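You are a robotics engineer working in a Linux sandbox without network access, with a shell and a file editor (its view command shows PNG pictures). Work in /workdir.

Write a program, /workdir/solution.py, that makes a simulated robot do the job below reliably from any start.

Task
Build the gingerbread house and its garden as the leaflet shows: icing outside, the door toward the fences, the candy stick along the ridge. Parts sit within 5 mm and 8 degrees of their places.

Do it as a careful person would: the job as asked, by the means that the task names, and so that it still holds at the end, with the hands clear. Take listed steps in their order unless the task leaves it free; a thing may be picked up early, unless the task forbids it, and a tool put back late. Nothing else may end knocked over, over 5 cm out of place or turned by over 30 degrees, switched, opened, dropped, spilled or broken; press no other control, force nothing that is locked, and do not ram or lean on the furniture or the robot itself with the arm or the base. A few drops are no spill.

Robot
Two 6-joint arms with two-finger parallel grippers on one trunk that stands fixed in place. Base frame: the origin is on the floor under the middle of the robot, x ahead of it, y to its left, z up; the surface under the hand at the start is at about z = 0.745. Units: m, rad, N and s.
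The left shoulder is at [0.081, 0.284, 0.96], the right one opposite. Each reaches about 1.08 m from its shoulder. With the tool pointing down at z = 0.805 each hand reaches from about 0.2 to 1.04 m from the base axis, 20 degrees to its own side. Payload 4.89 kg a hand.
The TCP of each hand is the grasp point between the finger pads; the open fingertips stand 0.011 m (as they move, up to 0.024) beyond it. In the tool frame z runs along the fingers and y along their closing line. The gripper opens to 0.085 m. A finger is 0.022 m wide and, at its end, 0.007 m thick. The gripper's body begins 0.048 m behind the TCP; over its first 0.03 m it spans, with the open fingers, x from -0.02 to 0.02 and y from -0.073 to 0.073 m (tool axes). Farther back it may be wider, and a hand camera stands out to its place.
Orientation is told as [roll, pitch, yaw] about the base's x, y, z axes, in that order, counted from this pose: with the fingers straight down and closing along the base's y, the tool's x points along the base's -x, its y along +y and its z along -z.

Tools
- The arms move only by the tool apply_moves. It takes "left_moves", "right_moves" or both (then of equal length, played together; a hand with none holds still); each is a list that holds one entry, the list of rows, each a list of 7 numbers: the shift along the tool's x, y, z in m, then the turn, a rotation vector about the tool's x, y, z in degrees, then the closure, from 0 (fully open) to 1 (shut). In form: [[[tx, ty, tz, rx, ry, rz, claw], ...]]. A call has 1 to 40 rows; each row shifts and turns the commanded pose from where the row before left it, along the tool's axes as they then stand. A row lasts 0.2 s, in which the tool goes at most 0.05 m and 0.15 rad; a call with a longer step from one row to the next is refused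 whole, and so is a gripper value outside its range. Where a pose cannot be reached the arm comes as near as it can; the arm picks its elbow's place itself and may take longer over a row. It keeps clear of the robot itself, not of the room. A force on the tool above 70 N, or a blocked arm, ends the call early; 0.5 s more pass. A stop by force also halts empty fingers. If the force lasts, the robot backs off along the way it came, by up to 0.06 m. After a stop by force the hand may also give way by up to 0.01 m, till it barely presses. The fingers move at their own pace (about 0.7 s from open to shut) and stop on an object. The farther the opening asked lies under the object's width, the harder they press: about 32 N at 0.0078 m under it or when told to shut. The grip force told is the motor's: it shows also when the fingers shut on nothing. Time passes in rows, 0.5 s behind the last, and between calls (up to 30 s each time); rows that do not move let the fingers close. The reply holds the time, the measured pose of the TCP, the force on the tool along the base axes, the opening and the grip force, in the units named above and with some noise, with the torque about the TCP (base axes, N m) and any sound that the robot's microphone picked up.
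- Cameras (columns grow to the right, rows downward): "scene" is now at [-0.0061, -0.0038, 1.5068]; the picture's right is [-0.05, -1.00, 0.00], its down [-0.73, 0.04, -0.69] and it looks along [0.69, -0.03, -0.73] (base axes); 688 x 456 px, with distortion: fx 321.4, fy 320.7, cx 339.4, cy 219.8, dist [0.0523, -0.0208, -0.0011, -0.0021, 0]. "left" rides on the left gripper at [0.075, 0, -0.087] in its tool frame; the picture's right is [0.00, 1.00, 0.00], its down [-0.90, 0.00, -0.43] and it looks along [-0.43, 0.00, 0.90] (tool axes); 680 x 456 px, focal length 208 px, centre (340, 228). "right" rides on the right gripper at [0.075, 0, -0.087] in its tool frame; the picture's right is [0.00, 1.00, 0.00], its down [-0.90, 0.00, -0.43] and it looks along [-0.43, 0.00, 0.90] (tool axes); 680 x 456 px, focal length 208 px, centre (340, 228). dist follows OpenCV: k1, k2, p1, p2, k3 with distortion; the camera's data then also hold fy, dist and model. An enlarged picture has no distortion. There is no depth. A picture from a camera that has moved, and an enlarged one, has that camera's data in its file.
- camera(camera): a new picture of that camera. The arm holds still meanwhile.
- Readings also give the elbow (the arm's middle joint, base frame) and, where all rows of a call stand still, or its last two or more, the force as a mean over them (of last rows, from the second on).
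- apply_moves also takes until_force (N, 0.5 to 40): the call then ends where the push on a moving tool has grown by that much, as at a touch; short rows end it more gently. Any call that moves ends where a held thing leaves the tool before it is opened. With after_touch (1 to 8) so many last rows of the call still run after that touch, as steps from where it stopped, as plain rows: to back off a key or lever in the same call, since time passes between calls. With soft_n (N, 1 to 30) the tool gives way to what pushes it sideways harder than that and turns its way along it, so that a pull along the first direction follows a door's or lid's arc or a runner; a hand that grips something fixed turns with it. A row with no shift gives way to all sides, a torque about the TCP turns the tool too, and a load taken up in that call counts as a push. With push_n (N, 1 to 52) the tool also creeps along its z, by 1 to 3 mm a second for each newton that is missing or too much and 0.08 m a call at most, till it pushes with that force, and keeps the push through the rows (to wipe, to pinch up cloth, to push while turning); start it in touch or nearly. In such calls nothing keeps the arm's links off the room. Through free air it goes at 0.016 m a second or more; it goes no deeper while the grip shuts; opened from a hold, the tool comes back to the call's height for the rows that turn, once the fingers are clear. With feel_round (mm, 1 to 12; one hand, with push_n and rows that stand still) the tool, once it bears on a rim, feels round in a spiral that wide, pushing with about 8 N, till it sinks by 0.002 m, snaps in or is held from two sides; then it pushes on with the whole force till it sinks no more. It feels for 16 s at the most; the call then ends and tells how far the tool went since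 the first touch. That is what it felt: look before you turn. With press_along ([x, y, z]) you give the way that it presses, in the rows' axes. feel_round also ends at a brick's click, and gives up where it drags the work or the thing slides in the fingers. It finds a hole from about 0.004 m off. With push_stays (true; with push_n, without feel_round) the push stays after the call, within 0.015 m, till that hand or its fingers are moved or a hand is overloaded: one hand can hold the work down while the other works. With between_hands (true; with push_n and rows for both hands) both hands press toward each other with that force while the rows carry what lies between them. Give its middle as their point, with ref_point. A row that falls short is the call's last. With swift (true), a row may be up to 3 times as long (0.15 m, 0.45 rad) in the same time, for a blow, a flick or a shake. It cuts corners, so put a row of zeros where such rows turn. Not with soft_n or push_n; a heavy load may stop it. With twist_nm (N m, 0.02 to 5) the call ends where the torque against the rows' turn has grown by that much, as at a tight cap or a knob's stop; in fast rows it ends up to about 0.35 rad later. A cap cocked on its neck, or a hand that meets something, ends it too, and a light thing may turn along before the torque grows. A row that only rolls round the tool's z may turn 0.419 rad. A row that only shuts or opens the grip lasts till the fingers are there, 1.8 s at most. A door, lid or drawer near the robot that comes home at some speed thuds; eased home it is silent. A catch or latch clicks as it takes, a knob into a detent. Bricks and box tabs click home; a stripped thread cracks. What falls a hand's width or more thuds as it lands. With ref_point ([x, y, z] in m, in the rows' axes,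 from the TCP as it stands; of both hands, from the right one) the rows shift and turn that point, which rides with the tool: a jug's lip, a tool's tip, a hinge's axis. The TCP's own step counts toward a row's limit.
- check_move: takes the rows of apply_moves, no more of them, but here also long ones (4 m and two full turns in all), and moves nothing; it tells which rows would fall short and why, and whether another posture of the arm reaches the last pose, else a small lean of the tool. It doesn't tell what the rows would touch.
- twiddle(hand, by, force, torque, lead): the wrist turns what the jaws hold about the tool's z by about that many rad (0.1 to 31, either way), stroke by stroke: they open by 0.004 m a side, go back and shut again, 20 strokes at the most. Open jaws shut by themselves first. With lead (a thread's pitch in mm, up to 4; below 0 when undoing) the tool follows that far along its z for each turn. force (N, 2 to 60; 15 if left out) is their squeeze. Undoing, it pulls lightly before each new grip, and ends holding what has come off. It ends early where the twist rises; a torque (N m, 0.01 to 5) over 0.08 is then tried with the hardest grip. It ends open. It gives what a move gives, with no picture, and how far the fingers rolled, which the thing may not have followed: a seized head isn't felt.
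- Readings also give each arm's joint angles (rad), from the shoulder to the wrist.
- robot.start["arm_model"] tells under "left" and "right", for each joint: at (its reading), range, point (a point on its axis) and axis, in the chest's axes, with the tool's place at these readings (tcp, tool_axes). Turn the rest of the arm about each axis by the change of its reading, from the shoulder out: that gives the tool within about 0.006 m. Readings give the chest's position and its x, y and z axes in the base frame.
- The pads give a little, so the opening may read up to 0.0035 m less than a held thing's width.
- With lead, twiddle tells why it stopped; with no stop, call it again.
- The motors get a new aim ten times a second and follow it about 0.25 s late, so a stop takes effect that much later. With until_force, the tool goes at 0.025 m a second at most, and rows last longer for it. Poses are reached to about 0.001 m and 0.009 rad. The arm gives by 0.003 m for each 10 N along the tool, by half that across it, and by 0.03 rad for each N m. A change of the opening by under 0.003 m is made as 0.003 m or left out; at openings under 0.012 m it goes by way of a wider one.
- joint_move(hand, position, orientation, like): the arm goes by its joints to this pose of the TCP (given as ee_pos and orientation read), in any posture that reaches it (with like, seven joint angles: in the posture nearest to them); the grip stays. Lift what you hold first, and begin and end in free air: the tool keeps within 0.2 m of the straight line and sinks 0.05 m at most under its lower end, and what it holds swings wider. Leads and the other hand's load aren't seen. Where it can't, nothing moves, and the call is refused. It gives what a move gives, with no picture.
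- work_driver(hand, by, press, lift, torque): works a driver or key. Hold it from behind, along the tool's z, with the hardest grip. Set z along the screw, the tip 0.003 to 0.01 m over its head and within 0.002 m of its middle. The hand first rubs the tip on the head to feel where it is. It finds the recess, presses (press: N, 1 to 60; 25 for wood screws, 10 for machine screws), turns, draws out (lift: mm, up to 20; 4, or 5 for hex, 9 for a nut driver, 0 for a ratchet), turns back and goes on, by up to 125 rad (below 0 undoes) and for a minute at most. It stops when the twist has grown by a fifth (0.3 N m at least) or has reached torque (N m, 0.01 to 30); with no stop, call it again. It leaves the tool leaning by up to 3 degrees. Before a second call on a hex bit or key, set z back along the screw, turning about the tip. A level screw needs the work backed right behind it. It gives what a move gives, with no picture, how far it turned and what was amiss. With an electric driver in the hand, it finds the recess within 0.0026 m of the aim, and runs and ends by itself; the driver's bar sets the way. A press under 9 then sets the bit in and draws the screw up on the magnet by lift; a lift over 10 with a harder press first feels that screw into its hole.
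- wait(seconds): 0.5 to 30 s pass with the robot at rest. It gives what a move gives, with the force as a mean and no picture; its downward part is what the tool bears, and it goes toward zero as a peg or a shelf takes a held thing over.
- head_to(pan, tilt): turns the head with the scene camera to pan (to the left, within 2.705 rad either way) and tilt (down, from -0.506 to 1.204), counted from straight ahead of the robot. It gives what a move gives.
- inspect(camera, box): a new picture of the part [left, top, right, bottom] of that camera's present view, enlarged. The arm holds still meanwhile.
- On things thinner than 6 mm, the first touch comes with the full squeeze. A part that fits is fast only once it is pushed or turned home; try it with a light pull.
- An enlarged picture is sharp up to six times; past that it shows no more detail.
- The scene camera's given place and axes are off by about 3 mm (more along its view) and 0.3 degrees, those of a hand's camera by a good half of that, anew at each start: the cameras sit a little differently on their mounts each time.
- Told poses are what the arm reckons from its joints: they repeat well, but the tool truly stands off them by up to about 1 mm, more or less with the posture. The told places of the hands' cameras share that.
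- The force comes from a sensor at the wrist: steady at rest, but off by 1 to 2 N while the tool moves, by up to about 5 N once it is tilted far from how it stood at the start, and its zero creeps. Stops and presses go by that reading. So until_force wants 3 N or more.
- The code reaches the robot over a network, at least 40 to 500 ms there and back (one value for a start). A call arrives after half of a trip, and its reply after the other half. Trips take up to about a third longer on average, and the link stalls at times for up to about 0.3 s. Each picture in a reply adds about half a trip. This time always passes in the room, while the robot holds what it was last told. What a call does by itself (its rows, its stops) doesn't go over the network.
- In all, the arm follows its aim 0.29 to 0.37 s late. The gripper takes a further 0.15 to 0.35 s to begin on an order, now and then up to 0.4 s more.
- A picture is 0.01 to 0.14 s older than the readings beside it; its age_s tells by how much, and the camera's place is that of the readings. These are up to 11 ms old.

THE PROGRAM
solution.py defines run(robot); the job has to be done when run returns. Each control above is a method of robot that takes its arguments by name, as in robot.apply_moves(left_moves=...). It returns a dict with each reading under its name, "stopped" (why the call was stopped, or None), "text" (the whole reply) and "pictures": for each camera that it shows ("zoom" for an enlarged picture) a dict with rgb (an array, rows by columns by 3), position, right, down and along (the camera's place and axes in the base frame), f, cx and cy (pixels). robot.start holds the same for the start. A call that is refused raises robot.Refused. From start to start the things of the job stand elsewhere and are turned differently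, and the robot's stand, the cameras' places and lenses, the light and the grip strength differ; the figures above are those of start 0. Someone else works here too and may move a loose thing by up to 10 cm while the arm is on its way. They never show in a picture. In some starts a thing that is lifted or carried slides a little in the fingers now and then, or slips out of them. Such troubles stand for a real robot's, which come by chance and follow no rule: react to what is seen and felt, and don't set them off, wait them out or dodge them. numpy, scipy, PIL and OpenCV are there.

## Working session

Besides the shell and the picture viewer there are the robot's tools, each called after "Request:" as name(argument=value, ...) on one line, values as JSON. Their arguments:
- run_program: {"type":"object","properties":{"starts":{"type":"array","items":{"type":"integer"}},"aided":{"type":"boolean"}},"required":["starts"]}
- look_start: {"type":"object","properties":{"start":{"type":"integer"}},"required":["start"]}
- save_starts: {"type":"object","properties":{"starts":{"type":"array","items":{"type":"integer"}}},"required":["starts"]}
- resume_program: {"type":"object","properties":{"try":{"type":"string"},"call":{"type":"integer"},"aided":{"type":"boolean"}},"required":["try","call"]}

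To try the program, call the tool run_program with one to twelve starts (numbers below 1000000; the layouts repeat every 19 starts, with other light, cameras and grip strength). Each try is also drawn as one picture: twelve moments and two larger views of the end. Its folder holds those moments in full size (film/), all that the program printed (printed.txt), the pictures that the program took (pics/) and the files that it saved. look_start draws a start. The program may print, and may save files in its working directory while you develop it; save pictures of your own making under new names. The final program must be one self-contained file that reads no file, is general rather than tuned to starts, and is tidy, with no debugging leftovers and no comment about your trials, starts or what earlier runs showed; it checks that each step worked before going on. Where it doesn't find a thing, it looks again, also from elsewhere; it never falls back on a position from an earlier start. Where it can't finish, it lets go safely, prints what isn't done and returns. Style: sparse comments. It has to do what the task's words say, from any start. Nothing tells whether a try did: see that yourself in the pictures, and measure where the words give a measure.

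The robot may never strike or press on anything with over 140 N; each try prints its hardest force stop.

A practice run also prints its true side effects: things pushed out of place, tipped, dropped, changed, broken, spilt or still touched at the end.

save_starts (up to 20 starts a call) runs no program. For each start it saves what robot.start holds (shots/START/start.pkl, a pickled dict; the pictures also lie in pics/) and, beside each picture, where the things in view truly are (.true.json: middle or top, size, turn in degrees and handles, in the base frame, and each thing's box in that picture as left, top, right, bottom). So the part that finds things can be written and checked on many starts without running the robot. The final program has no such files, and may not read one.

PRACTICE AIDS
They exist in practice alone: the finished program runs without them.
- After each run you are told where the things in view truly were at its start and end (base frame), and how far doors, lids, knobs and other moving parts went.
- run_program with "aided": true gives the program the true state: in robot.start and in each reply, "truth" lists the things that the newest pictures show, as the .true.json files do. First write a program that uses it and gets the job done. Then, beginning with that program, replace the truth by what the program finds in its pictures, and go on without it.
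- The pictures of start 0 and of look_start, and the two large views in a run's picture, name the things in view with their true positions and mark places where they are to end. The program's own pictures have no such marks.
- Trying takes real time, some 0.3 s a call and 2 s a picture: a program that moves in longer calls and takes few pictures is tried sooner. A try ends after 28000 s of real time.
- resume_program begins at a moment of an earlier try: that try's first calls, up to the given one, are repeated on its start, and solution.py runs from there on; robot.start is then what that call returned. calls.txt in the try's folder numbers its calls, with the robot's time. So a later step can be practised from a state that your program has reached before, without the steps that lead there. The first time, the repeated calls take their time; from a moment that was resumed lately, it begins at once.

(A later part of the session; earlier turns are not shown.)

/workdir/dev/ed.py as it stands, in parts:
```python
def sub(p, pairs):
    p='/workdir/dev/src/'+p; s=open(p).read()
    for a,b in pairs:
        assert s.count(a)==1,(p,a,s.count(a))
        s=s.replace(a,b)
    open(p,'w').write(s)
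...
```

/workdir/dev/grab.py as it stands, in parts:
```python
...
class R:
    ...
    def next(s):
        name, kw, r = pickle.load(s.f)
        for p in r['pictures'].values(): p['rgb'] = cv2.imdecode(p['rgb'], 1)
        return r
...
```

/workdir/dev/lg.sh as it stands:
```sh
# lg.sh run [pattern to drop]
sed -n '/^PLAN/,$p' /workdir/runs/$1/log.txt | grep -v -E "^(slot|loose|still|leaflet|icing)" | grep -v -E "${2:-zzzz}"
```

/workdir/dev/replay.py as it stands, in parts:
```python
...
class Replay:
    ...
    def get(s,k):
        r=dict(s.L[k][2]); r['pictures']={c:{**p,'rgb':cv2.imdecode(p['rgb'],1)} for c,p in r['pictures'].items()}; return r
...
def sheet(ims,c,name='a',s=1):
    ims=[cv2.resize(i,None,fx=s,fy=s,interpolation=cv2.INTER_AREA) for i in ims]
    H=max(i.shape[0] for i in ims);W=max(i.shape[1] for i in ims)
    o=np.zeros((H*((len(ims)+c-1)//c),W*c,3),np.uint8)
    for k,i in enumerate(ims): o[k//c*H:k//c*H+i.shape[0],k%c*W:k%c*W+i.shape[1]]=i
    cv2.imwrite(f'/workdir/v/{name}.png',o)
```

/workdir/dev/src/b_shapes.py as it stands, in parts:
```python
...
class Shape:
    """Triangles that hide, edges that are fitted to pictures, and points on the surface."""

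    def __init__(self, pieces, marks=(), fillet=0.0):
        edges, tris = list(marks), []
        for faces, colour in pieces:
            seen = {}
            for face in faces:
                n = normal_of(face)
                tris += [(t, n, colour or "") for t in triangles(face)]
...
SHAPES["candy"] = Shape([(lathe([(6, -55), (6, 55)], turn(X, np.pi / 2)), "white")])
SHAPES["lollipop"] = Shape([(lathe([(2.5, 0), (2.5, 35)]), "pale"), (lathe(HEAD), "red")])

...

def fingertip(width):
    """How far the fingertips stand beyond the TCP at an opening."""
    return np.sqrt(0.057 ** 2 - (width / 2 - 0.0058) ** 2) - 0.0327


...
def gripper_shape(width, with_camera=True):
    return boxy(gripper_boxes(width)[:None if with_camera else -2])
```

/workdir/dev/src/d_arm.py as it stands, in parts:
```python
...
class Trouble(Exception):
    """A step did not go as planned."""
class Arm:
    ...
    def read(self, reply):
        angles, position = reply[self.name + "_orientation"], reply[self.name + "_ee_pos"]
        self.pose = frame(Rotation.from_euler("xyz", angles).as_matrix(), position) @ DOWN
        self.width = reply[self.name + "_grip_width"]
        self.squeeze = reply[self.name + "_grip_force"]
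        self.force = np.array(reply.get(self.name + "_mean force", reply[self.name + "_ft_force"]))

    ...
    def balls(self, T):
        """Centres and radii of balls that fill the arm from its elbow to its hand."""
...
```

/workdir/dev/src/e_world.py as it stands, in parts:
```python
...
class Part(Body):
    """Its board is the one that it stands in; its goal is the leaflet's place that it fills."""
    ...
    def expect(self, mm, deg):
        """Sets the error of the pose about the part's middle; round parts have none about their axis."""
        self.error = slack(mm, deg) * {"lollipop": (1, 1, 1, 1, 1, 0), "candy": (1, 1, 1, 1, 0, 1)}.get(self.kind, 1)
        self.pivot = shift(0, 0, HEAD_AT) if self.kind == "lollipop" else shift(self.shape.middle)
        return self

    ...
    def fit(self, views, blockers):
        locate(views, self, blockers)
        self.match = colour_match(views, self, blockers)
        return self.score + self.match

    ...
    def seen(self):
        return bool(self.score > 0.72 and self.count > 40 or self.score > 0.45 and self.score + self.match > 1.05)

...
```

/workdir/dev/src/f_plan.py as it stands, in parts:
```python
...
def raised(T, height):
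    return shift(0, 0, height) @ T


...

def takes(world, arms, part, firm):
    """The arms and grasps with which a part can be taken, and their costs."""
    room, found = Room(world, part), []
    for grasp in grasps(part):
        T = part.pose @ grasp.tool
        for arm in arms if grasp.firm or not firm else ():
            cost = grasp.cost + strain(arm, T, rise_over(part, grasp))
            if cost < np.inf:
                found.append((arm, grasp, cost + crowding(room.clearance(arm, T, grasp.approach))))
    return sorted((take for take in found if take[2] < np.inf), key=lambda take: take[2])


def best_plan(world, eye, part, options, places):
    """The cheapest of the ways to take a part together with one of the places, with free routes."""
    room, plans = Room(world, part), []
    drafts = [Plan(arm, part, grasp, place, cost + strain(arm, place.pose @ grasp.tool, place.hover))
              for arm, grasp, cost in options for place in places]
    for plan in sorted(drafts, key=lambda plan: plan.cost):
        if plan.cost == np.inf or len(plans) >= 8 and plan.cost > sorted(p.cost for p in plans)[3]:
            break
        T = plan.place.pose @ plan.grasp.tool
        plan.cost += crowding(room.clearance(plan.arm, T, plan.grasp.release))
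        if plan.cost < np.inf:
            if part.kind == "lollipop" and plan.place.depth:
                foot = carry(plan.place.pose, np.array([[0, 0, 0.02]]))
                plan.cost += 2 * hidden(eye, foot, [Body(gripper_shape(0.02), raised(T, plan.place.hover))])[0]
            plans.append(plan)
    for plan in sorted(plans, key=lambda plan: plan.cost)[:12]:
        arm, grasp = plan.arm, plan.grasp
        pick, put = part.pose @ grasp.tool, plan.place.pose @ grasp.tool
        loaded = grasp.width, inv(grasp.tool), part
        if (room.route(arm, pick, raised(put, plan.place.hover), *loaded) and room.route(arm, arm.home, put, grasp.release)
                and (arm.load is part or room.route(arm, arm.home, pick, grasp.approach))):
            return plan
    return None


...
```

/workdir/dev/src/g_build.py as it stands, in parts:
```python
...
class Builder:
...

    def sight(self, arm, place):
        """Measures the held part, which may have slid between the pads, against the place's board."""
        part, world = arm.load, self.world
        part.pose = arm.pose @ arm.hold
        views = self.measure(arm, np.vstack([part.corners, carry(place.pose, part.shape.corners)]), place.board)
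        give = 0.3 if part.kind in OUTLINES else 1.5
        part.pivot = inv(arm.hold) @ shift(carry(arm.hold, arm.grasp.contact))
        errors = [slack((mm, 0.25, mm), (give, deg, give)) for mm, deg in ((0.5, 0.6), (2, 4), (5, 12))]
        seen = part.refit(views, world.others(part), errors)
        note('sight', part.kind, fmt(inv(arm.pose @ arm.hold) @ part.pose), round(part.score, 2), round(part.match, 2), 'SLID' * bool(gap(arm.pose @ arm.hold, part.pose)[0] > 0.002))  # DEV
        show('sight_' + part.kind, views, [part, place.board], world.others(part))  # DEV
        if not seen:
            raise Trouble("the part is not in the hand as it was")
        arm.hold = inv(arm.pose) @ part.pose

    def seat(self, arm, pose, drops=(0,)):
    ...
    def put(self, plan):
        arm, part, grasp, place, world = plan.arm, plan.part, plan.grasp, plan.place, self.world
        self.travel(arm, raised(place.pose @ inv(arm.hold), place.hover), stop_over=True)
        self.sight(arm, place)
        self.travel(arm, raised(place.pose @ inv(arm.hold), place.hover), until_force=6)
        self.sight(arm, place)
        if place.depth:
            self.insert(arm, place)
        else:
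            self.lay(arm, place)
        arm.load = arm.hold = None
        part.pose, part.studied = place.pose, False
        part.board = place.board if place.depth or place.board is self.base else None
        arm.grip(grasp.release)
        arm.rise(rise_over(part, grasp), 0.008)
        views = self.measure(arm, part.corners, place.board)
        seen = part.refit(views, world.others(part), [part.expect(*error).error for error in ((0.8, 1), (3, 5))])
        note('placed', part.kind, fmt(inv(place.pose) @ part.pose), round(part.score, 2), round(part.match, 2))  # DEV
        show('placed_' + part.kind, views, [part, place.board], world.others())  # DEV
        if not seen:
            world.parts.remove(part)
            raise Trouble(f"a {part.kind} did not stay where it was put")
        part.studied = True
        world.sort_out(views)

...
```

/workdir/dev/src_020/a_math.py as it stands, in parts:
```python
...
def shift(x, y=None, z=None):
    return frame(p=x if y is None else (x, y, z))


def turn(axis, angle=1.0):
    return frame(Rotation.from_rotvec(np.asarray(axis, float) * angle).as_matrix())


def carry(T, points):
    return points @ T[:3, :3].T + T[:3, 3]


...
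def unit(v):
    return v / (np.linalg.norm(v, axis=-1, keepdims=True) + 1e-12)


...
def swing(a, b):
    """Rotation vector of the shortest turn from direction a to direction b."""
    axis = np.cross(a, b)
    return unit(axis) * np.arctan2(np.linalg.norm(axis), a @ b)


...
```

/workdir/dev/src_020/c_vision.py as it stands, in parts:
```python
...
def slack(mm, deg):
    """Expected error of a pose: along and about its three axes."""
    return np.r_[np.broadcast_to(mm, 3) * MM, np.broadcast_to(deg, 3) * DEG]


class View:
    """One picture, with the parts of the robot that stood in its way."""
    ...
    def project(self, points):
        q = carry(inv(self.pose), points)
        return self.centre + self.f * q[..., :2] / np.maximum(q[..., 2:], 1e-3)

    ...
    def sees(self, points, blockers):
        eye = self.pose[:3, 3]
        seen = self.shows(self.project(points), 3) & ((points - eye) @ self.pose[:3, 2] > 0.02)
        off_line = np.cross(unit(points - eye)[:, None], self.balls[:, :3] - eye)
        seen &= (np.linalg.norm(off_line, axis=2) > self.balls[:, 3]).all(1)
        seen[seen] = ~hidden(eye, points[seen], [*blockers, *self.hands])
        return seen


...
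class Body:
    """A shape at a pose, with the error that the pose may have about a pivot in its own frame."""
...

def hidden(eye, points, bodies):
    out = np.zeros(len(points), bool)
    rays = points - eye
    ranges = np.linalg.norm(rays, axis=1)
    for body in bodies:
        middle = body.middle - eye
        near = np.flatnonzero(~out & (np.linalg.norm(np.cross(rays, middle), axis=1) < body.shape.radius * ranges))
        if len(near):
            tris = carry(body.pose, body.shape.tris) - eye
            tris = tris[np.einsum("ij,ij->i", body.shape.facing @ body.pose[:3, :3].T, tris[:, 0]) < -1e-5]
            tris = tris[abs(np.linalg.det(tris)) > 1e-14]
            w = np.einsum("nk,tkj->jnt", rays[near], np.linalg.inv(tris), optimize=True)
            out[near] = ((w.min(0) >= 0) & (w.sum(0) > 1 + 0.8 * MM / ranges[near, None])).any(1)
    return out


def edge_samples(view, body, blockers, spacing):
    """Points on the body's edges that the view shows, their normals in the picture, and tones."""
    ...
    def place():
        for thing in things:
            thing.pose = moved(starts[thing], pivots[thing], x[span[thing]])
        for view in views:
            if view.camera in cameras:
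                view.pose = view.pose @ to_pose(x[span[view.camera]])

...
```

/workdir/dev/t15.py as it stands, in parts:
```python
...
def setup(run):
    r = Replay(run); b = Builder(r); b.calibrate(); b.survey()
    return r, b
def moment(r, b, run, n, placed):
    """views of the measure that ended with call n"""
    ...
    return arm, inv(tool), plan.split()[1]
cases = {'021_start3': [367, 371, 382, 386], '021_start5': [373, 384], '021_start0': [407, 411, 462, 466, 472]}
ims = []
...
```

View /workdir/v/a.png

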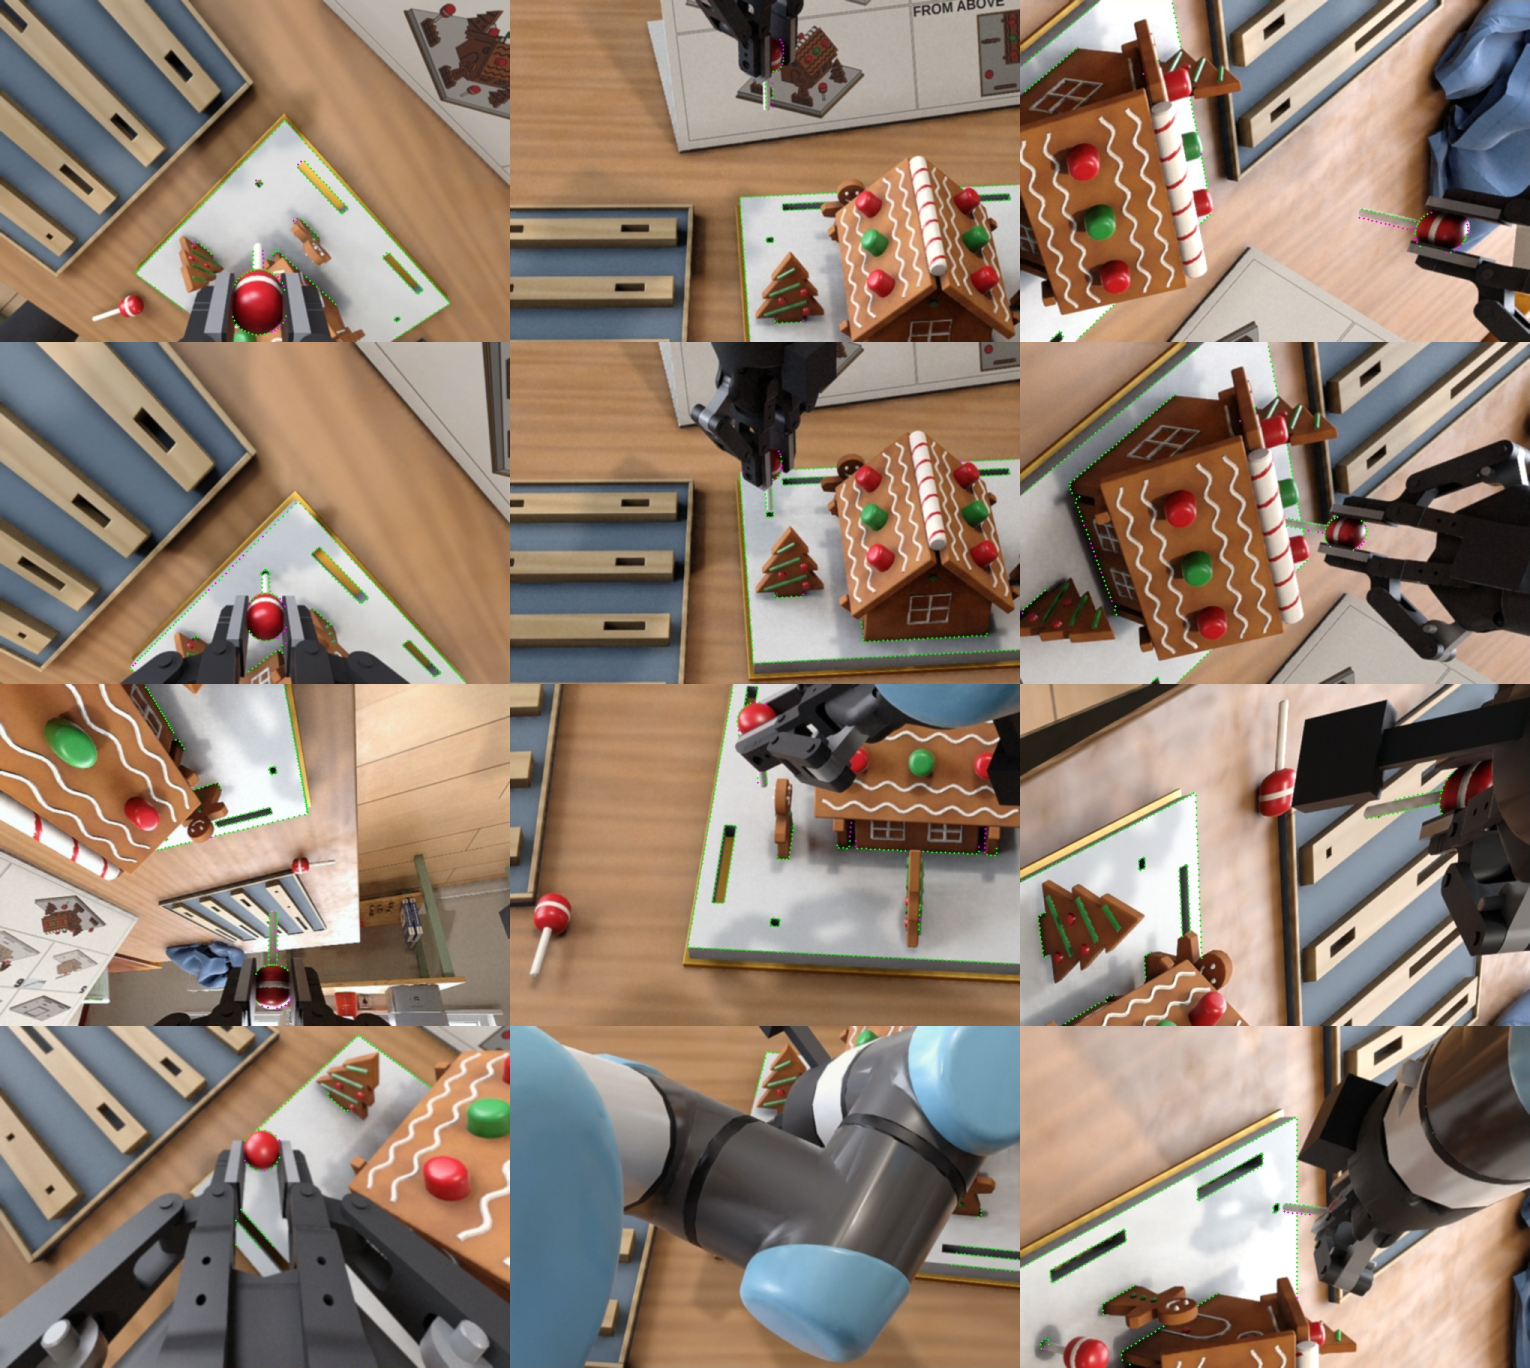

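```bash
cd /workdir; cat > dev/t16.py <<'EOF'
exec(open('/workdir/dev/t15.py').read().split('cases =')[0])
def crop(view, part, pad=8, H=420):
    uv = view.project(part.corners); lo = np.maximum(uv.min(0) - pad, 0).astype(int); hi = np.minimum(uv.max(0) + pad, view.size).astype(int)
    im = view.rgb[lo[1]:hi[1], lo[0]:hi[0], ::-1].clip(0, 255).astype(np.uint8); s = H / max(im.shape[:2])
    im = cv2.resize(im, None, fx=s, fy=s, interpolation=cv2.INTER_CUBIC)
    for p in edge_samples(view, part, [part], 2)[1]:
        q = (p - lo + 0.5) * s - 0.5; cv2.circle(im, (int(q[0]), int(q[1])), 1, (0, 255, 0), -1)
    return im
ims = []
run = '021_start5'; r, b = setup(run)
keep = []
old = Builder.measure
def m(self, *a): keep[:] = old(self, *a); return list(keep)
Builder.measure = m
arm, hold, kind = moment(r, b, run, 373, 10)
part = Part(kind, arm.pose @ hold); arm.load, arm.hold = part, hold; b.world.parts.append(part)
class G: contact = np.array([0, 0, 0.046])
arm.grasp = G
class P: board = b.base; pose = part.pose
b.sight(arm, P); ims += [crop(v, part) for v in keep[::2]]
n = int(sorted(glob.glob(f'/workdir/runs/{run}/s*study*'))[1].split('/s')[-1][:3]); arm.load = None
views = []
for k in range(n - 5, n + 1):
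    if r.L[k][0] == 'inspect' and r.L[k][1]['camera'] != 'scene':
        cam = b.cameras[next(a for a in b.arms if a.name == r.L[k][1]['camera'])]; views.append(View(r.get(k)['pictures']['zoom'], cam))
z = np.array([-0.43, 0.9, -0.05]); part = Part('lollipop', shift(0.67426, 0.1728, 0.7558) @ turn(swing(Z, unit(z))) @ shift(0, 0, -0.029)).expect(1.5, 3); part.fit(views, [])
print(part.middle, part.score); ims += [crop(v, part) for v in views]
sheet(ims, 4)
EOF
python3 dev/t16.py
```

```text
[0.67 0.17 0.76] 0.9177489177489178
```

View /workdir/v/a.png

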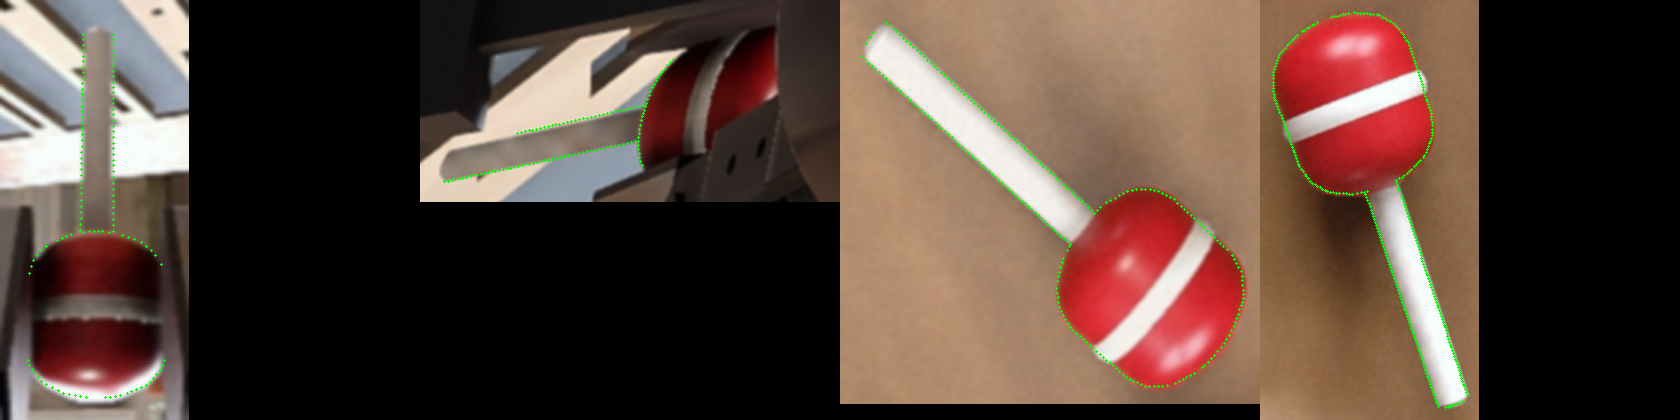

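```bash
cd /workdir; sh dev/lg.sh 021_start4 | sed -n '/^PLAN roof/,/^placed roof/p' | head -42 | cut -c1-200; echo; sed -n '/^placed roof/,/^placed roof/p' runs/021_start0/log.txt | grep -v -E "^(still|slot)" | head -18| cut -c1-200; grep -E "^loose" runs/021_start0/log.txt | head -12; for s in 0 3 4 5; do grep -E "^ +#.* w (6|7|5)\.[0-9] g" runs/021_start$s/log.txt | awk '{for(i=1;i<=NF;i++) if($i=="g") g=$(i+1); if (g>8) h++; else l++} END{print "high", h+0, "low", l}'; done
```

```text
PLAN roof right 1.7 [0. 0. 32.97 127.28 -127.28 -0. ] 0.028 0.023 to [26.87 36.5 74.13 0. 45. 0. ] lean [1, 45]
    #164 273.0 l [492.6 440.5 1098.2] F [1.1 -0.5 -0.3] w 15.5 g 0.1   
    #165 278.8 r [698.3 -378.4 901.5] F [-0.4 -0.1 -0.4] w 28.1 g 0.0   
fetch roof [697.25 -379.23 749.79 -0.51 0.43 91.52] 0.78 0.71 664
    #169 284.9 r [697.4 -379. 806.9] F [0.1 -0.5 0.3] w 28.1 g 0.1 {'until_force': 6}  
fetch roof [697.01 -378.95 749.76 -0.3 0.51 91.48] 0.68 0.69 566
    #173 288.2 r [696.9 -378.9 790.1] F [0.16 -0.08 0.09] w 28.1 g 0.2 {'until_force': 5}  
    #174 290.6 r [696.9 -378.3 782. ] F [0.58 -0.6 0.32] w 28.1 g 0.1 {'until_force': 4}  
    #175 292.0 r [696.9 -378.2 782.5] F [0.44 -0.24 1.25] w 15.2 g 10.6   
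hold [0.17 0.46 -0.22 -0.11 -0.42 0.33]
    #176 293.8 r [696.9 -378.5 798.1] F [-0.2 -0.3 -1.2] w 15.2 g 10.4   
    #177 295.8 r [695.5 -375.8 911.4] F [0.3 -0.4 -0.5] w 11.1 g 0.1  stopped in row 7 (right hand): the held thing left the tool ['heard']
    #179 298.5 r [695.5 -375.9 911.3] F [0.32 -0.47 -0.42] w 23.3 g 0.0   
TROUBLE a roof slipped out of the fingers
    #180 304.4 r [490.6 -439.2 1100. ] F [-0.6 -0.9 -0.4] w 23.3 g 0.2   
  board [-0.52 -0.18 -0.2 0.02 0.03 -0. ] 0.99 1195 [-0.1 0.73 -0.05 -0.05] [-0.44 0.02 -0. -0.02]
  board [-0.14 0.23 0.82 0.04 -0.07 -0.03] 1.0 1085
  board [0.01 0.01 -0.01 0. -0. -0. ] 1.0 446
SURVEY missing {} placed 4
PLAN roof right 1.7 [0. 0. 32.97 127.28 -127.28 -0. ] 0.028 0.023 to [26.87 36.5 74.13 0. 45. 0. ] lean [1, 45]
    #187 316.1 r [696.6 -377.7 901.8] F [-0.3 -0.5 0.3] w 28.1 g 0.1   
fetch roof [697.62 -380.08 749.65 -0.57 0.44 92.93] 0.77 0.75 657
    #191 322.1 r [697.7 -379.9 806.7] F [0.7 0.1 -0.1] w 28.1 g 0.1 {'until_force': 6}  
fetch roof [697.22 -379.63 750.01 0.53 -0.35 92.78] 0.67 0.74 565
    #195 324.3 r [697.7 -379.9 806.8] F [0. -0.7 -0.2] w 28.1 g 0.0 {'until_force': 5}  
    #196 326.5 r [697. -380. 791.1] F [0.36 0.05 -0.06] w 28.1 g 0.1 {'until_force': 5}  
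    #197 329.3 r [696.9 -379.9 782.2] F [0.31 -0.34 0.36] w 28.1 g 0.0 {'until_force': 4}  
    #198 330.7 r [697. -379.9 782.4] F [0.31 -0.33 0.43] w 15.2 g 10.3   
hold [0.29 0.06 -0.58 0.33 0.18 0. ]
    #199 332.3 r [697.1 -380. 797.7] F [0.2 0.1 -1. ] w 15.2 g 10.7   
    #200 341.2 r [562.8 -114.8 943.6] F [1. 0.7 -2.6] w 14.1 g 6.9   
    #201 345.0 r [555.1 -2.4 927.1] F [1.1 1.5 -2.3] w 14.1 g 6.8   
  board [-1.47 -0.51 0.22 -0.02 0.02 0.01] 0.8 889 [0.49 -0.17 0.02 0.06] [-0.89 0.5 -0.03 -0.09]
     try [-0.15 0.27 -0.26 -0.28 0.55 1.72] 0.29 0.65 718
     try [0.03 -0.76 -6.72 0.06 0.45 1.59] 0.56 0.79 715
     try [0.02 -0.77 -6.88 0.13 0.51 1.62] 0.56 0.79 716
sight roof [0.03 -0.76 -6.72 0.06 0.45 1.59] 0.56 0.79 SLID
    #205 351.8 r [556.2 1.7 867.6] F [0.9 1. -2.6] w 14.1 g 6.9 {'until_force': 6}  
  board [0.3 0.21 -0.19 -0.01 0. -0. ] 0.77 878 [0.49 -0.11 0.01 0.05] [-0.66 0.53 -0.03 -0.07]
     try [0.24 0.05 -0.42 0.1 0.44 0.16] 0.6 0.86 698
     try [0.23 0.05 -0.52 0.12 0.48 0.16] 0.6 0.86 699
     try [0.23 0.05 -0.53 0.12 0.49 0.15] 0.6 0.86 698

placed roof [0.07 -0.21 -0.52 0.21 0.34 -0.08] 0.64 0.85
PLAN roof right 4.9 [-6.67 0. 35.22 0. 150. 0. ] 0.028 0.023 to [-26.87 36.5 74.13 -68.88 0. 166.3 ] lean [29, 15]
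    #183 376.9 r [708.6 -381.9 906.2] F [0.1 -0.6 0.5] w 28.0 g 0.1   
fetch roof [707.32 -375.84 751.18 -0.47 0.51 89.56] 0.79 0.73 868
    #187 384.4 r [707. -381.6 809.9] F [-0.3 -1. 1. ] w 28.0 g 0.1 {'until_force': 6}  
fetch roof [707.26 -375.72 751.19 -0.59 0.42 89.52] 0.01 0.0 792
TROUBLE a roof is not where it was
    #191 392.6 r [490. -441.6 1100.1] F [-0.2 -0.5 0.3] w 28.0 g 0.1   
  board [1.03 0.32 0.15 0.02 -0.04 -0.01] 0.98 1000 [0.06 0.22 -0.03 -0. ] [-0.32 0. 0. -0. ]
  board [-0.34 -0.71 0.4 -0. -0.04 -0. ] 1.0 1030
  board [0.01 -0.05 0.03 -0.01 0. -0.01] 1.0 458
leaflet [932.69 22.89 751. 0. -0. -98.5 ] 0.6428571428571429
loose roof [433.17 -245.57 756. ] [-0.02 -0.03 1. ] 0.23 0.61 164
loose roof [432.66 -293.57 756.1 ] [-0.03 -0.01 1. ] 0.26 0.36 149
loose roof [913.52 -502.25 754.19] [-0.02 -0.01 1. ] 0.18 0.11 263
loose roof [711.76 -277.37 761.19] [0. 0.01 1. ] 0.86 0.8 547
SURVEY missing {} placed 5
PLAN roof left 4.3 [3.12 0. 34.99 -0. -165. -0. ] 0.028 0.023 to [-26.87 36.5 74.13 0. -45. -0. ] lean [16, 30]
loose roof [437.17 -240.78 756.04] [-0.02 -0.03 1. ] 0.23 0.61 164
loose roof [436.96 -288.33 756.07] [-0.03 -0.01 1. ] 0.26 0.41 149
loose roof [918.94 -495.33 755.78] [0.01 0.02 1. ] 0.23 0.26 123
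loose roof [710.64 -368.66 762.63] [0. 0.01 1. ] 0.71 0.69 221
loose roof [710.75 -263.89 762.61] [0. 0.01 1. ] 0.77 0.73 314
loose lollipop [581.58 147.93 762.24] [-0.13 0.99 -0.03] 0.97 0.86 64
loose lollipop [703.91 226.97 761.22] [0.3 0.95 0.03] 0.92 0.83 38
loose roof [433.28 -245.68 756. ] [-0.02 -0.03 1. ] 0.23 0.61 164
loose roof [432.71 -293.51 756.1 ] [-0.03 -0.01 1. ] 0.26 0.39 149
loose roof [914.59 -502.63 757.04] [0.04 -0.08 1. ] 0.2 0.12 249
loose roof [708.29 -271.06 761.16] [0. 0.01 1. ] 0.84 0.72 578
loose roof [707.13 -375.64 761.52] [0. 0.02 1. ] 0.8 0.68 262
high 0 low 60
high 0 low 65
high 0 low 86
high 0 low 66
```

```bash
cd /workdir; cat > /tmp/e3.py <<'EOF'
exec(open('dev/ed.py').read())
sub('c_vision.py', [
('''        off_line = np.cross(unit(points - eye)[:, None], self.balls[:, :3] - eye)
        seen &= (np.linalg.norm(off_line, axis=2) > self.balls[:, 3]).all(1)
        seen[seen] = ~hidden(eye, points[seen], [*blockers, *self.hands])
''', '''        seen[seen] = ~hidden(eye, points[seen], [*blockers, *self.hands], self.balls)
'''),
('''def hidden(eye, points, bodies):
    out = np.zeros(len(points), bool)
    rays = points - eye
''', '''def hidden(eye, points, bodies, balls=np.zeros((0, 4))):
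    rays = points - eye
    out = (np.linalg.norm(np.cross(unit(rays)[:, None], balls[:, :3] - eye), axis=2) < balls[:, 3]).any(1)
'''),
])
sub('b_shapes.py', [('''def fingertip(width):''', '''LENS = np.array([0.075, 0, -0.087])


def fingertip(width):''')])
sub('f_plan.py', [
('''                foot = carry(plan.place.pose, np.array([[0, 0, 0.02]]))
                plan.cost += 2 * hidden(eye, foot, [Body(gripper_shape(0.02), raised(T, plan.place.hover))])[0]
''', '''                plan.cost += blindness(room, eye, plan)
'''),
('''def takes(world''', '''def blindness(room, eye, plan):
    """The cost of a plan for hiding a lollipop's foot, over its hole, from the head and from the hand."""
    pose = raised(plan.place.pose, plan.place.hover)
    T, foot = pose @ plan.grasp.tool, carry(pose, np.array([[0, 0, -0.001]]))
    bodies = [*room.parts, Body(plan.part.shape, pose), Body(gripper_shape(0.02, False), T)]
    return 1.5 * hidden(eye, foot, bodies, plan.arm.balls(T))[0] + 2.5 * hidden(carry(T, LENS), foot, bodies)[0]


def takes(world'''),
])
sub('g_build.py', [
('''    def sight(self, arm, place):''', '''    def sight(self, arm, place, within=0.0):'''),
('''[slack((mm, 0.25, mm), (give, deg, give)) for mm, deg in ((0.5, 0.6), (2, 4), (5, 12))]''',
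 '''[slack((mm, 0.4, mm), (give, deg, give)) for mm, deg in ((0.7, 0.7), (2.5, 3), (6, 12))]'''),
('''        if not seen:
            raise Trouble("the part is not in the hand as it was")
        arm.hold = inv(arm.pose) @ part.pose
''', '''        if not seen and part.match < 0.6:
            raise Trouble("the part is not in the hand as it was")
        if seen and np.linalg.norm(part.corners - carry(arm.pose @ arm.hold, part.shape.corners), axis=1).max() > within:
            arm.hold = inv(arm.pose) @ part.pose
'''),
('''place.hover), stop_over=True)
        self.sight(arm, place)''', '''place.hover), stop_over=True)
        self.sight(arm, place, 0.0035)'''),
])
EOF
python3 /tmp/e3.py && sh dev/mk.sh
```

```text
(no output)
```

Request:
run_program(starts=[1,6,7,8,9,10])

```text
start 1: the program ran to its end; ended at 798 s after 481 calls; force stops 0; side effects: none; picture: runs/022_start1/film.png
truly, at the start (base frame, m): slotted house base middle [0.701, -0.058, 0.753], turned -93.0 degrees; door gable middle [0.685, 0.295, 0.802], turned -90.0 degrees; window gable middle [0.75, 0.295, 0.802], turned -90.0 degrees; gingerbread side middle [0.62, 0.295, 0.778], turned -90.0 degrees; gingerbread side middle [0.555, 0.295, 0.778], turned -90.0 degrees; gingerbread tree middle [0.75, 0.16, 0.79], turned -90.0 degrees; gingerbread tree middle [0.685, 0.16, 0.79], turned -90.0 degrees; red lollipop middle [0.53, -0.013, 0.756], turned 61.0 degrees; red lollipop middle [0.629, 0.106, 0.756], turned -83.0 degrees; gingerbread man middle [0.62, 0.16, 0.784], turned -90.0 degrees; gingerbread fence middle [0.524, -0.29, 0.769], turned -90.0 degrees; gingerbread fence middle [0.524, -0.395, 0.769], turned -90.0 degrees; gingerbread roof middle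 [0.659, -0.272, 0.761], turned -90.0 degrees; gingerbread roof middle [0.659, -0.377, 0.761], turned -90.0 degrees; candy stick middle [0.659, -0.453, 0.765], turned -90.0 degrees; gable board middle [0.65, 0.245, 0.753], turned -90.0 degrees
truly, at the end (base frame, m): slotted house base middle [0.701, -0.058, 0.753], turned -93.0 degrees; door gable middle [0.688, -0.057, 0.8], turned -93.0 degrees; window gable middle [0.783, -0.062, 0.8], turned 87.0 degrees; gingerbread side middle [0.738, -0.018, 0.776], turned 177.0 degrees; gingerbread side middle [0.733, -0.1, 0.776], turned -3.0 degrees; gingerbread tree middle [0.732, -0.155, 0.788], turned -93.0 degrees; gingerbread tree middle [0.74, 0.036, 0.788], turned -92.0 degrees; red lollipop middle [0.724, -0.137, 0.772], turned 150.0 degrees; red lollipop middle [0.647, -0.161, 0.778], turned 151.0 degrees; gingerbread man middle [0.649, -0.097, 0.782], turned -93.0 degrees; gingerbread fence middle [0.524, -0.29, 0.769], turned -90.0 degrees; gingerbread fence middle [0.524, -0.395, 0.769], turned -90.0 degrees; gingerbread roof middle [0.736, -0.094, 0.833], turned -93.0 degrees; gingerbread roof middle [0.74, -0.025, 0.833], turned -93.0 degrees; candy stick middle [0.736, -0.06, 0.858], turned 87.0 degrees; roof board middle [0.614, -0.35, 0.755], turned -90.0 degrees
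Looking again: a roof is not where it was.
Looking again: a lollipop slipped out of the fingers.
Looking again: no lollipop was found that can be moved to its place.
Looking again: no lollipop was found that can be moved to its place.
Looking again: no lollipop was found that can be moved to its place.
Looking again: no lollipop was found that can be moved to its place.
Not done: lollipop

start 6: the program ran to its end; ended at 510 s after 248 calls; force stops 0; side effects: none; picture: runs/022_start6/film.png
truly, at the start (base frame, m): slotted house base middle [0.753, -0.065, 0.753], turned -92.0 degrees; door gable middle [0.705, 0.316, 0.802], turned -87.0 degrees; window gable middle [0.77, 0.319, 0.802], turned -87.0 degrees; gingerbread side middle [0.64, 0.313, 0.778], turned -87.0 degrees; gingerbread side middle [0.575, 0.31, 0.778], turned -87.0 degrees; gingerbread tree middle [0.777, 0.184, 0.79], turned -87.0 degrees; gingerbread tree middle [0.712, 0.181, 0.79], turned -87.0 degrees; red lollipop middle [0.57, 0.183, 0.764], turned -126.0 degrees; red lollipop middle [0.687, 0.157, 0.762], turned -148.0 degrees; gingerbread man middle [0.647, 0.178, 0.784], turned -87.0 degrees; gingerbread fence middle [0.544, -0.301, 0.769], turned -86.0 degrees; gingerbread fence middle [0.551, -0.405, 0.769], turned -86.0 degrees; gingerbread roof middle [0.661, -0.289, 0.761], turned -87.0 degrees; gingerbread roof middle [0.685, -0.378, 0.761], turned -86.0 degrees; candy stick middle [0.69, -0.454, 0.765], turned -86.0 degrees; gable board middle [0.673, 0.264, 0.753], turned -87.0 degrees
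truly, at the end (base frame, m): slotted house base middle [0.753, -0.065, 0.753], turned -92.0 degrees; door gable middle [0.741, -0.065, 0.8], turned -91.0 degrees; window gable middle [0.836, -0.067, 0.8], turned 88.0 degrees; gingerbread side middle [0.791, -0.024, 0.782], turned 178.0 degrees; gingerbread side middle [0.575, 0.31, 0.778], turned -87.0 degrees; gingerbread tree middle [0.777, 0.184, 0.79], turned -87.0 degrees; gingerbread tree middle [0.712, 0.181, 0.79], turned -87.0 degrees; red lollipop middle [0.57, 0.183, 0.763], turned -126.0 degrees; red lollipop middle [0.687, 0.157, 0.762], turned -148.0 degrees; gingerbread man middle [0.647, 0.178, 0.784], turned -87.0 degrees; gingerbread fence middle [0.544, -0.301, 0.769], turned -86.0 degrees; gingerbread fence middle [0.551, -0.405, 0.769], turned -86.0 degrees; gingerbread roof middle [0.661, -0.289, 0.761], turned -87.0 degrees; gingerbread roof middle [0.685, -0.378, 0.761], turned -86.0 degrees; candy stick middle [0.69, -0.454, 0.765], turned -86.0 degrees; gingerbread leaflet middle [0.994, -0.027, 0.878], turned -85.0 degrees
Looking again: a side is not where it was.
Looking again: a side is not where it was.
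Looking again: a side is not where it was.
Looking again: a side is not where it was.
Not done: side, side

start 7: the program ran to its end; ended at 858 s after 439 calls; force stops 0; side effects: none; picture: runs/022_start7/film.png
truly, at the start (base frame, m): slotted house base middle [0.744, -0.119, 0.753], turned -90.0 degrees; door gable middle [0.742, 0.239, 0.802], turned -94.0 degrees; window gable middle [0.807, 0.233, 0.802], turned -94.0 degrees; gingerbread side middle [0.677, 0.244, 0.778], turned -94.0 degrees; gingerbread side middle [0.612, 0.249, 0.778], turned -94.0 degrees; gingerbread tree middle [0.796, 0.099, 0.79], turned -94.0 degrees; gingerbread tree middle [0.731, 0.104, 0.79], turned -94.0 degrees; red lollipop middle [0.605, 0.159, 0.78], turned -94.0 degrees; red lollipop middle [0.629, 0.112, 0.762], turned 4.0 degrees; gingerbread man middle [0.666, 0.109, 0.784], turned -94.0 degrees; gingerbread fence middle [0.588, -0.34, 0.769], turned -91.0 degrees; gingerbread fence middle [0.587, -0.445, 0.769], turned -91.0 degrees; gingerbread roof middle [0.723, -0.324, 0.761], turned -91.0 degrees; gingerbread roof middle [0.722, -0.429, 0.761], turned -91.0 degrees; candy stick middle [0.721, -0.505, 0.765], turned -91.0 degrees; gable board middle [0.703, 0.191, 0.753], turned -94.0 degrees
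truly, at the end (base frame, m): slotted house base middle [0.744, -0.119, 0.753], turned -90.0 degrees; door gable middle [0.731, -0.119, 0.8], turned -90.0 degrees; window gable middle [0.826, -0.118, 0.8], turned 90.0 degrees; gingerbread side middle [0.778, -0.077, 0.776], turned -180.0 degrees; gingerbread side middle [0.779, -0.16, 0.776], turned 0.0 degrees; gingerbread tree middle [0.779, -0.214, 0.788], turned -90.0 degrees; gingerbread tree middle [0.778, -0.022, 0.788], turned -90.0 degrees; red lollipop middle [0.694, -0.224, 0.778], turned -165.0 degrees; red lollipop middle [0.714, -0.135, 0.772], turned -10.0 degrees; gingerbread man middle [0.694, -0.161, 0.782], turned -90.0 degrees; gingerbread fence middle [0.588, -0.34, 0.769], turned -91.0 degrees; gingerbread fence middle [0.587, -0.445, 0.769], turned -91.0 degrees; gingerbread roof middle [0.779, -0.153, 0.833], turned -90.0 degrees; gingerbread roof middle [0.78, -0.084, 0.833], turned -90.0 degrees; candy stick middle [0.779, -0.118, 0.858], turned -90.0 degrees; roof board middle [0.677, -0.401, 0.755], turned -91.0 degrees
Looking again: a lollipop slipped out of the fingers.
Looking again: no lollipop was found that can be moved to its place.
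Looking again: no lollipop was found that can be moved to its place.
Looking again: no lollipop was found that can be moved to its place.
Not done: lollipop

start 8: the program ran to its end; ended at 869 s after 505 calls; force stops 0; side effects: none; picture: runs/022_start8/film.png
truly, at the start (base frame, m): slotted house base middle [0.646, -0.031, 0.753], turned 4.0 degrees; door gable middle [0.685, 0.295, 0.802], turned -90.0 degrees; window gable middle [0.75, 0.295, 0.802], turned -90.0 degrees; gingerbread side middle [0.62, 0.295, 0.778], turned -90.0 degrees; gingerbread side middle [0.555, 0.295, 0.778], turned -90.0 degrees; gingerbread tree middle [0.75, 0.16, 0.79], turned -90.0 degrees; gingerbread tree middle [0.685, 0.16, 0.79], turned -90.0 degrees; red lollipop middle [0.656, 0.113, 0.762], turned 172.0 degrees; red lollipop middle [0.5, 0.104, 0.756], turned -140.0 degrees; gingerbread man middle [0.62, 0.16, 0.784], turned -90.0 degrees; gingerbread fence middle [0.561, -0.26, 0.769], turned -90.0 degrees; gingerbread fence middle [0.56, -0.365, 0.769], turned -90.0 degrees; gingerbread roof middle [0.696, -0.242, 0.761], turned -90.0 degrees; gingerbread roof middle [0.695, -0.347, 0.761], turned -90.0 degrees; candy stick middle [0.695, -0.423, 0.765], turned -90.0 degrees; gable board middle [0.65, 0.245, 0.753], turned -90.0 degrees
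truly, at the end (base frame, m): slotted house base middle [0.646, -0.031, 0.753], turned 4.0 degrees; door gable middle [0.648, -0.043, 0.8], turned 4.0 degrees; window gable middle [0.641, 0.052, 0.8], turned -176.0 degrees; gingerbread side middle [0.603, 0.001, 0.776], turned -85.0 degrees; gingerbread side middle [0.686, 0.006, 0.776], turned 94.0 degrees; gingerbread tree middle [0.74, 0.011, 0.788], turned 4.0 degrees; gingerbread tree middle [0.549, -0.002, 0.788], turned 4.0 degrees; red lollipop middle [0.756, -0.074, 0.778], turned -158.0 degrees; red lollipop middle [0.545, -0.089, 0.778], turned -2.0 degrees; gingerbread man middle [0.692, -0.078, 0.782], turned 4.0 degrees; gingerbread fence middle [0.714, -0.113, 0.767], turned -176.0 degrees; gingerbread fence middle [0.591, -0.122, 0.767], turned 4.0 degrees; gingerbread roof middle [0.61, 0.004, 0.833], turned 4.0 degrees; gingerbread roof middle [0.678, 0.011, 0.833], turned -176.0 degrees; candy stick middle [0.644, 0.005, 0.858], turned 4.0 degrees; roof board middle [0.65, -0.32, 0.755], turned -90.0 degrees

start 9: the program ran to its end; ended at 562 s after 343 calls; force stops 0; side effects: gb tree1 is still touched; picture: runs/022_start9/film.png
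truly, at the start (base frame, m): slotted house base middle [0.756, -0.078, 0.753], turned 179.0 degrees; door gable middle [0.735, 0.245, 0.802], turned -90.0 degrees; window gable middle [0.8, 0.245, 0.802], turned -90.0 degrees; gingerbread side middle [0.67, 0.245, 0.778], turned -90.0 degrees; gingerbread side middle [0.605, 0.245, 0.778], turned -90.0 degrees; gingerbread tree middle [0.8, 0.11, 0.79], turned -90.0 degrees; gingerbread tree middle [0.735, 0.11, 0.79], turned -90.0 degrees; red lollipop middle [0.621, 0.142, 0.763], turned 115.0 degrees; red lollipop middle [0.575, 0.077, 0.762], turned 158.0 degrees; gingerbread man middle [0.67, 0.11, 0.784], turned -90.0 degrees; gingerbread fence middle [0.622, -0.313, 0.769], turned -90.0 degrees; gingerbread fence middle [0.622, -0.418, 0.769], turned -90.0 degrees; gingerbread roof middle [0.757, -0.295, 0.761], turned -90.0 degrees; gingerbread roof middle [0.757, -0.4, 0.761], turned -90.0 degrees; candy stick middle [0.756, -0.476, 0.765], turned -90.0 degrees; gable board middle [0.7, 0.195, 0.753], turned -90.0 degrees
truly, at the end (base frame, m): slotted house base middle [0.756, -0.078, 0.753], turned 179.0 degrees; door gable middle [0.756, -0.066, 0.8], turned 179.0 degrees; window gable middle [0.754, -0.161, 0.8], turned -1.0 degrees; gingerbread side middle [0.796, -0.115, 0.776], turned 88.0 degrees; gingerbread side middle [0.713, -0.113, 0.776], turned -91.0 degrees; gingerbread tree middle [0.659, -0.111, 0.788], turned 179.0 degrees; gingerbread tree middle [0.852, -0.115, 0.807], turned -1.0 degrees; red lollipop middle [0.621, 0.141, 0.763], turned 113.0 degrees; red lollipop middle [0.575, 0.077, 0.762], turned 158.0 degrees; gingerbread man middle [0.67, 0.11, 0.784], turned -90.0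 degrees; gingerbread fence middle [0.622, -0.313, 0.769], turned -90.0 degrees; gingerbread roof middle [0.721, -0.114, 0.833], turned -2.0 degrees; gingerbread roof middle [0.789, -0.115, 0.833], turned 178.0 degrees; candy stick middle [0.755, -0.114, 0.858], turned 178.0 degrees; gingerbread leaflet middle [1.029, -0.122, 0.878], turned -88.0 degrees; roof board middle [0.712, -0.373, 0.755], turned -90.0 degrees
Looking again: the part is not in the hand as it was.
Looking again: the part is not in the hand as it was.
Looking again: the part is not in the hand as it was.
Looking again: the part is not in the hand as it was.
Not done: tree

start 10: the program ran to its end; ended at 894 s after 544 calls; force stops 0; side effects: none; picture: runs/022_start10/film.png
truly, at the start (base frame, m): slotted house base middle [0.683, -0.063, 0.753], turned -16.0 degrees; door gable middle [0.699, 0.295, 0.802], turned -88.0 degrees; window gable middle [0.764, 0.297, 0.802], turned -88.0 degrees; gingerbread side middle [0.634, 0.293, 0.778], turned -88.0 degrees; gingerbread side middle [0.569, 0.292, 0.778], turned -88.0 degrees; gingerbread tree middle [0.768, 0.162, 0.79], turned -88.0 degrees; gingerbread tree middle [0.703, 0.16, 0.79], turned -88.0 degrees; red lollipop middle [0.591, 0.148, 0.763], turned 77.0 degrees; red lollipop middle [0.671, 0.15, 0.762], turned 161.0 degrees; gingerbread man middle [0.638, 0.158, 0.784], turned -88.0 degrees; gingerbread fence middle [0.56, -0.285, 0.769], turned -90.0 degrees; gingerbread fence middle [0.56, -0.39, 0.769], turned -90.0 degrees; gingerbread roof middle [0.695, -0.267, 0.761], turned -90.0 degrees; gingerbread roof middle [0.695, -0.372, 0.761], turned -90.0 degrees; candy stick middle [0.695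, -0.448, 0.765], turned -90.0 degrees; roof board middle [0.65, -0.345, 0.755], turned -90.0 degrees
truly, at the end (base frame, m): slotted house base middle [0.683, -0.063, 0.753], turned -16.0 degrees; door gable middle [0.679, -0.075, 0.8], turned -16.0 degrees; window gable middle [0.706, 0.016, 0.8], turned 164.0 degrees; gingerbread side middle [0.652, -0.018, 0.776], turned -106.0 degrees; gingerbread side middle [0.732, -0.041, 0.776], turned 74.0 degrees; gingerbread tree middle [0.785, -0.056, 0.788], turned -16.0 degrees; gingerbread tree middle [0.601, -0.003, 0.788], turned -16.0 degrees; red lollipop middle [0.568, -0.081, 0.778], turned 44.0 degrees; red lollipop middle [0.769, -0.14, 0.778], turned 139.0 degrees; gingerbread man middle [0.709, -0.122, 0.782], turned -16.0 degrees; gingerbread fence middle [0.718, -0.163, 0.767], turned 164.0 degrees; gingerbread fence middle [0.599, -0.129, 0.767], turned -16.0 degrees; gingerbread roof middle [0.66, -0.018, 0.833], turned -17.0 degrees; gingerbread roof middle [0.727, -0.034, 0.833], turned 163.0 degrees; candy stick middle [0.693, -0.029, 0.858], turned -17.0 degrees; roof board middle [0.65, -0.345, 0.755], turned -90.0 degrees
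Looking again: a roof slipped out of the fingers.
Looking again: there is no room for the fingers.
```

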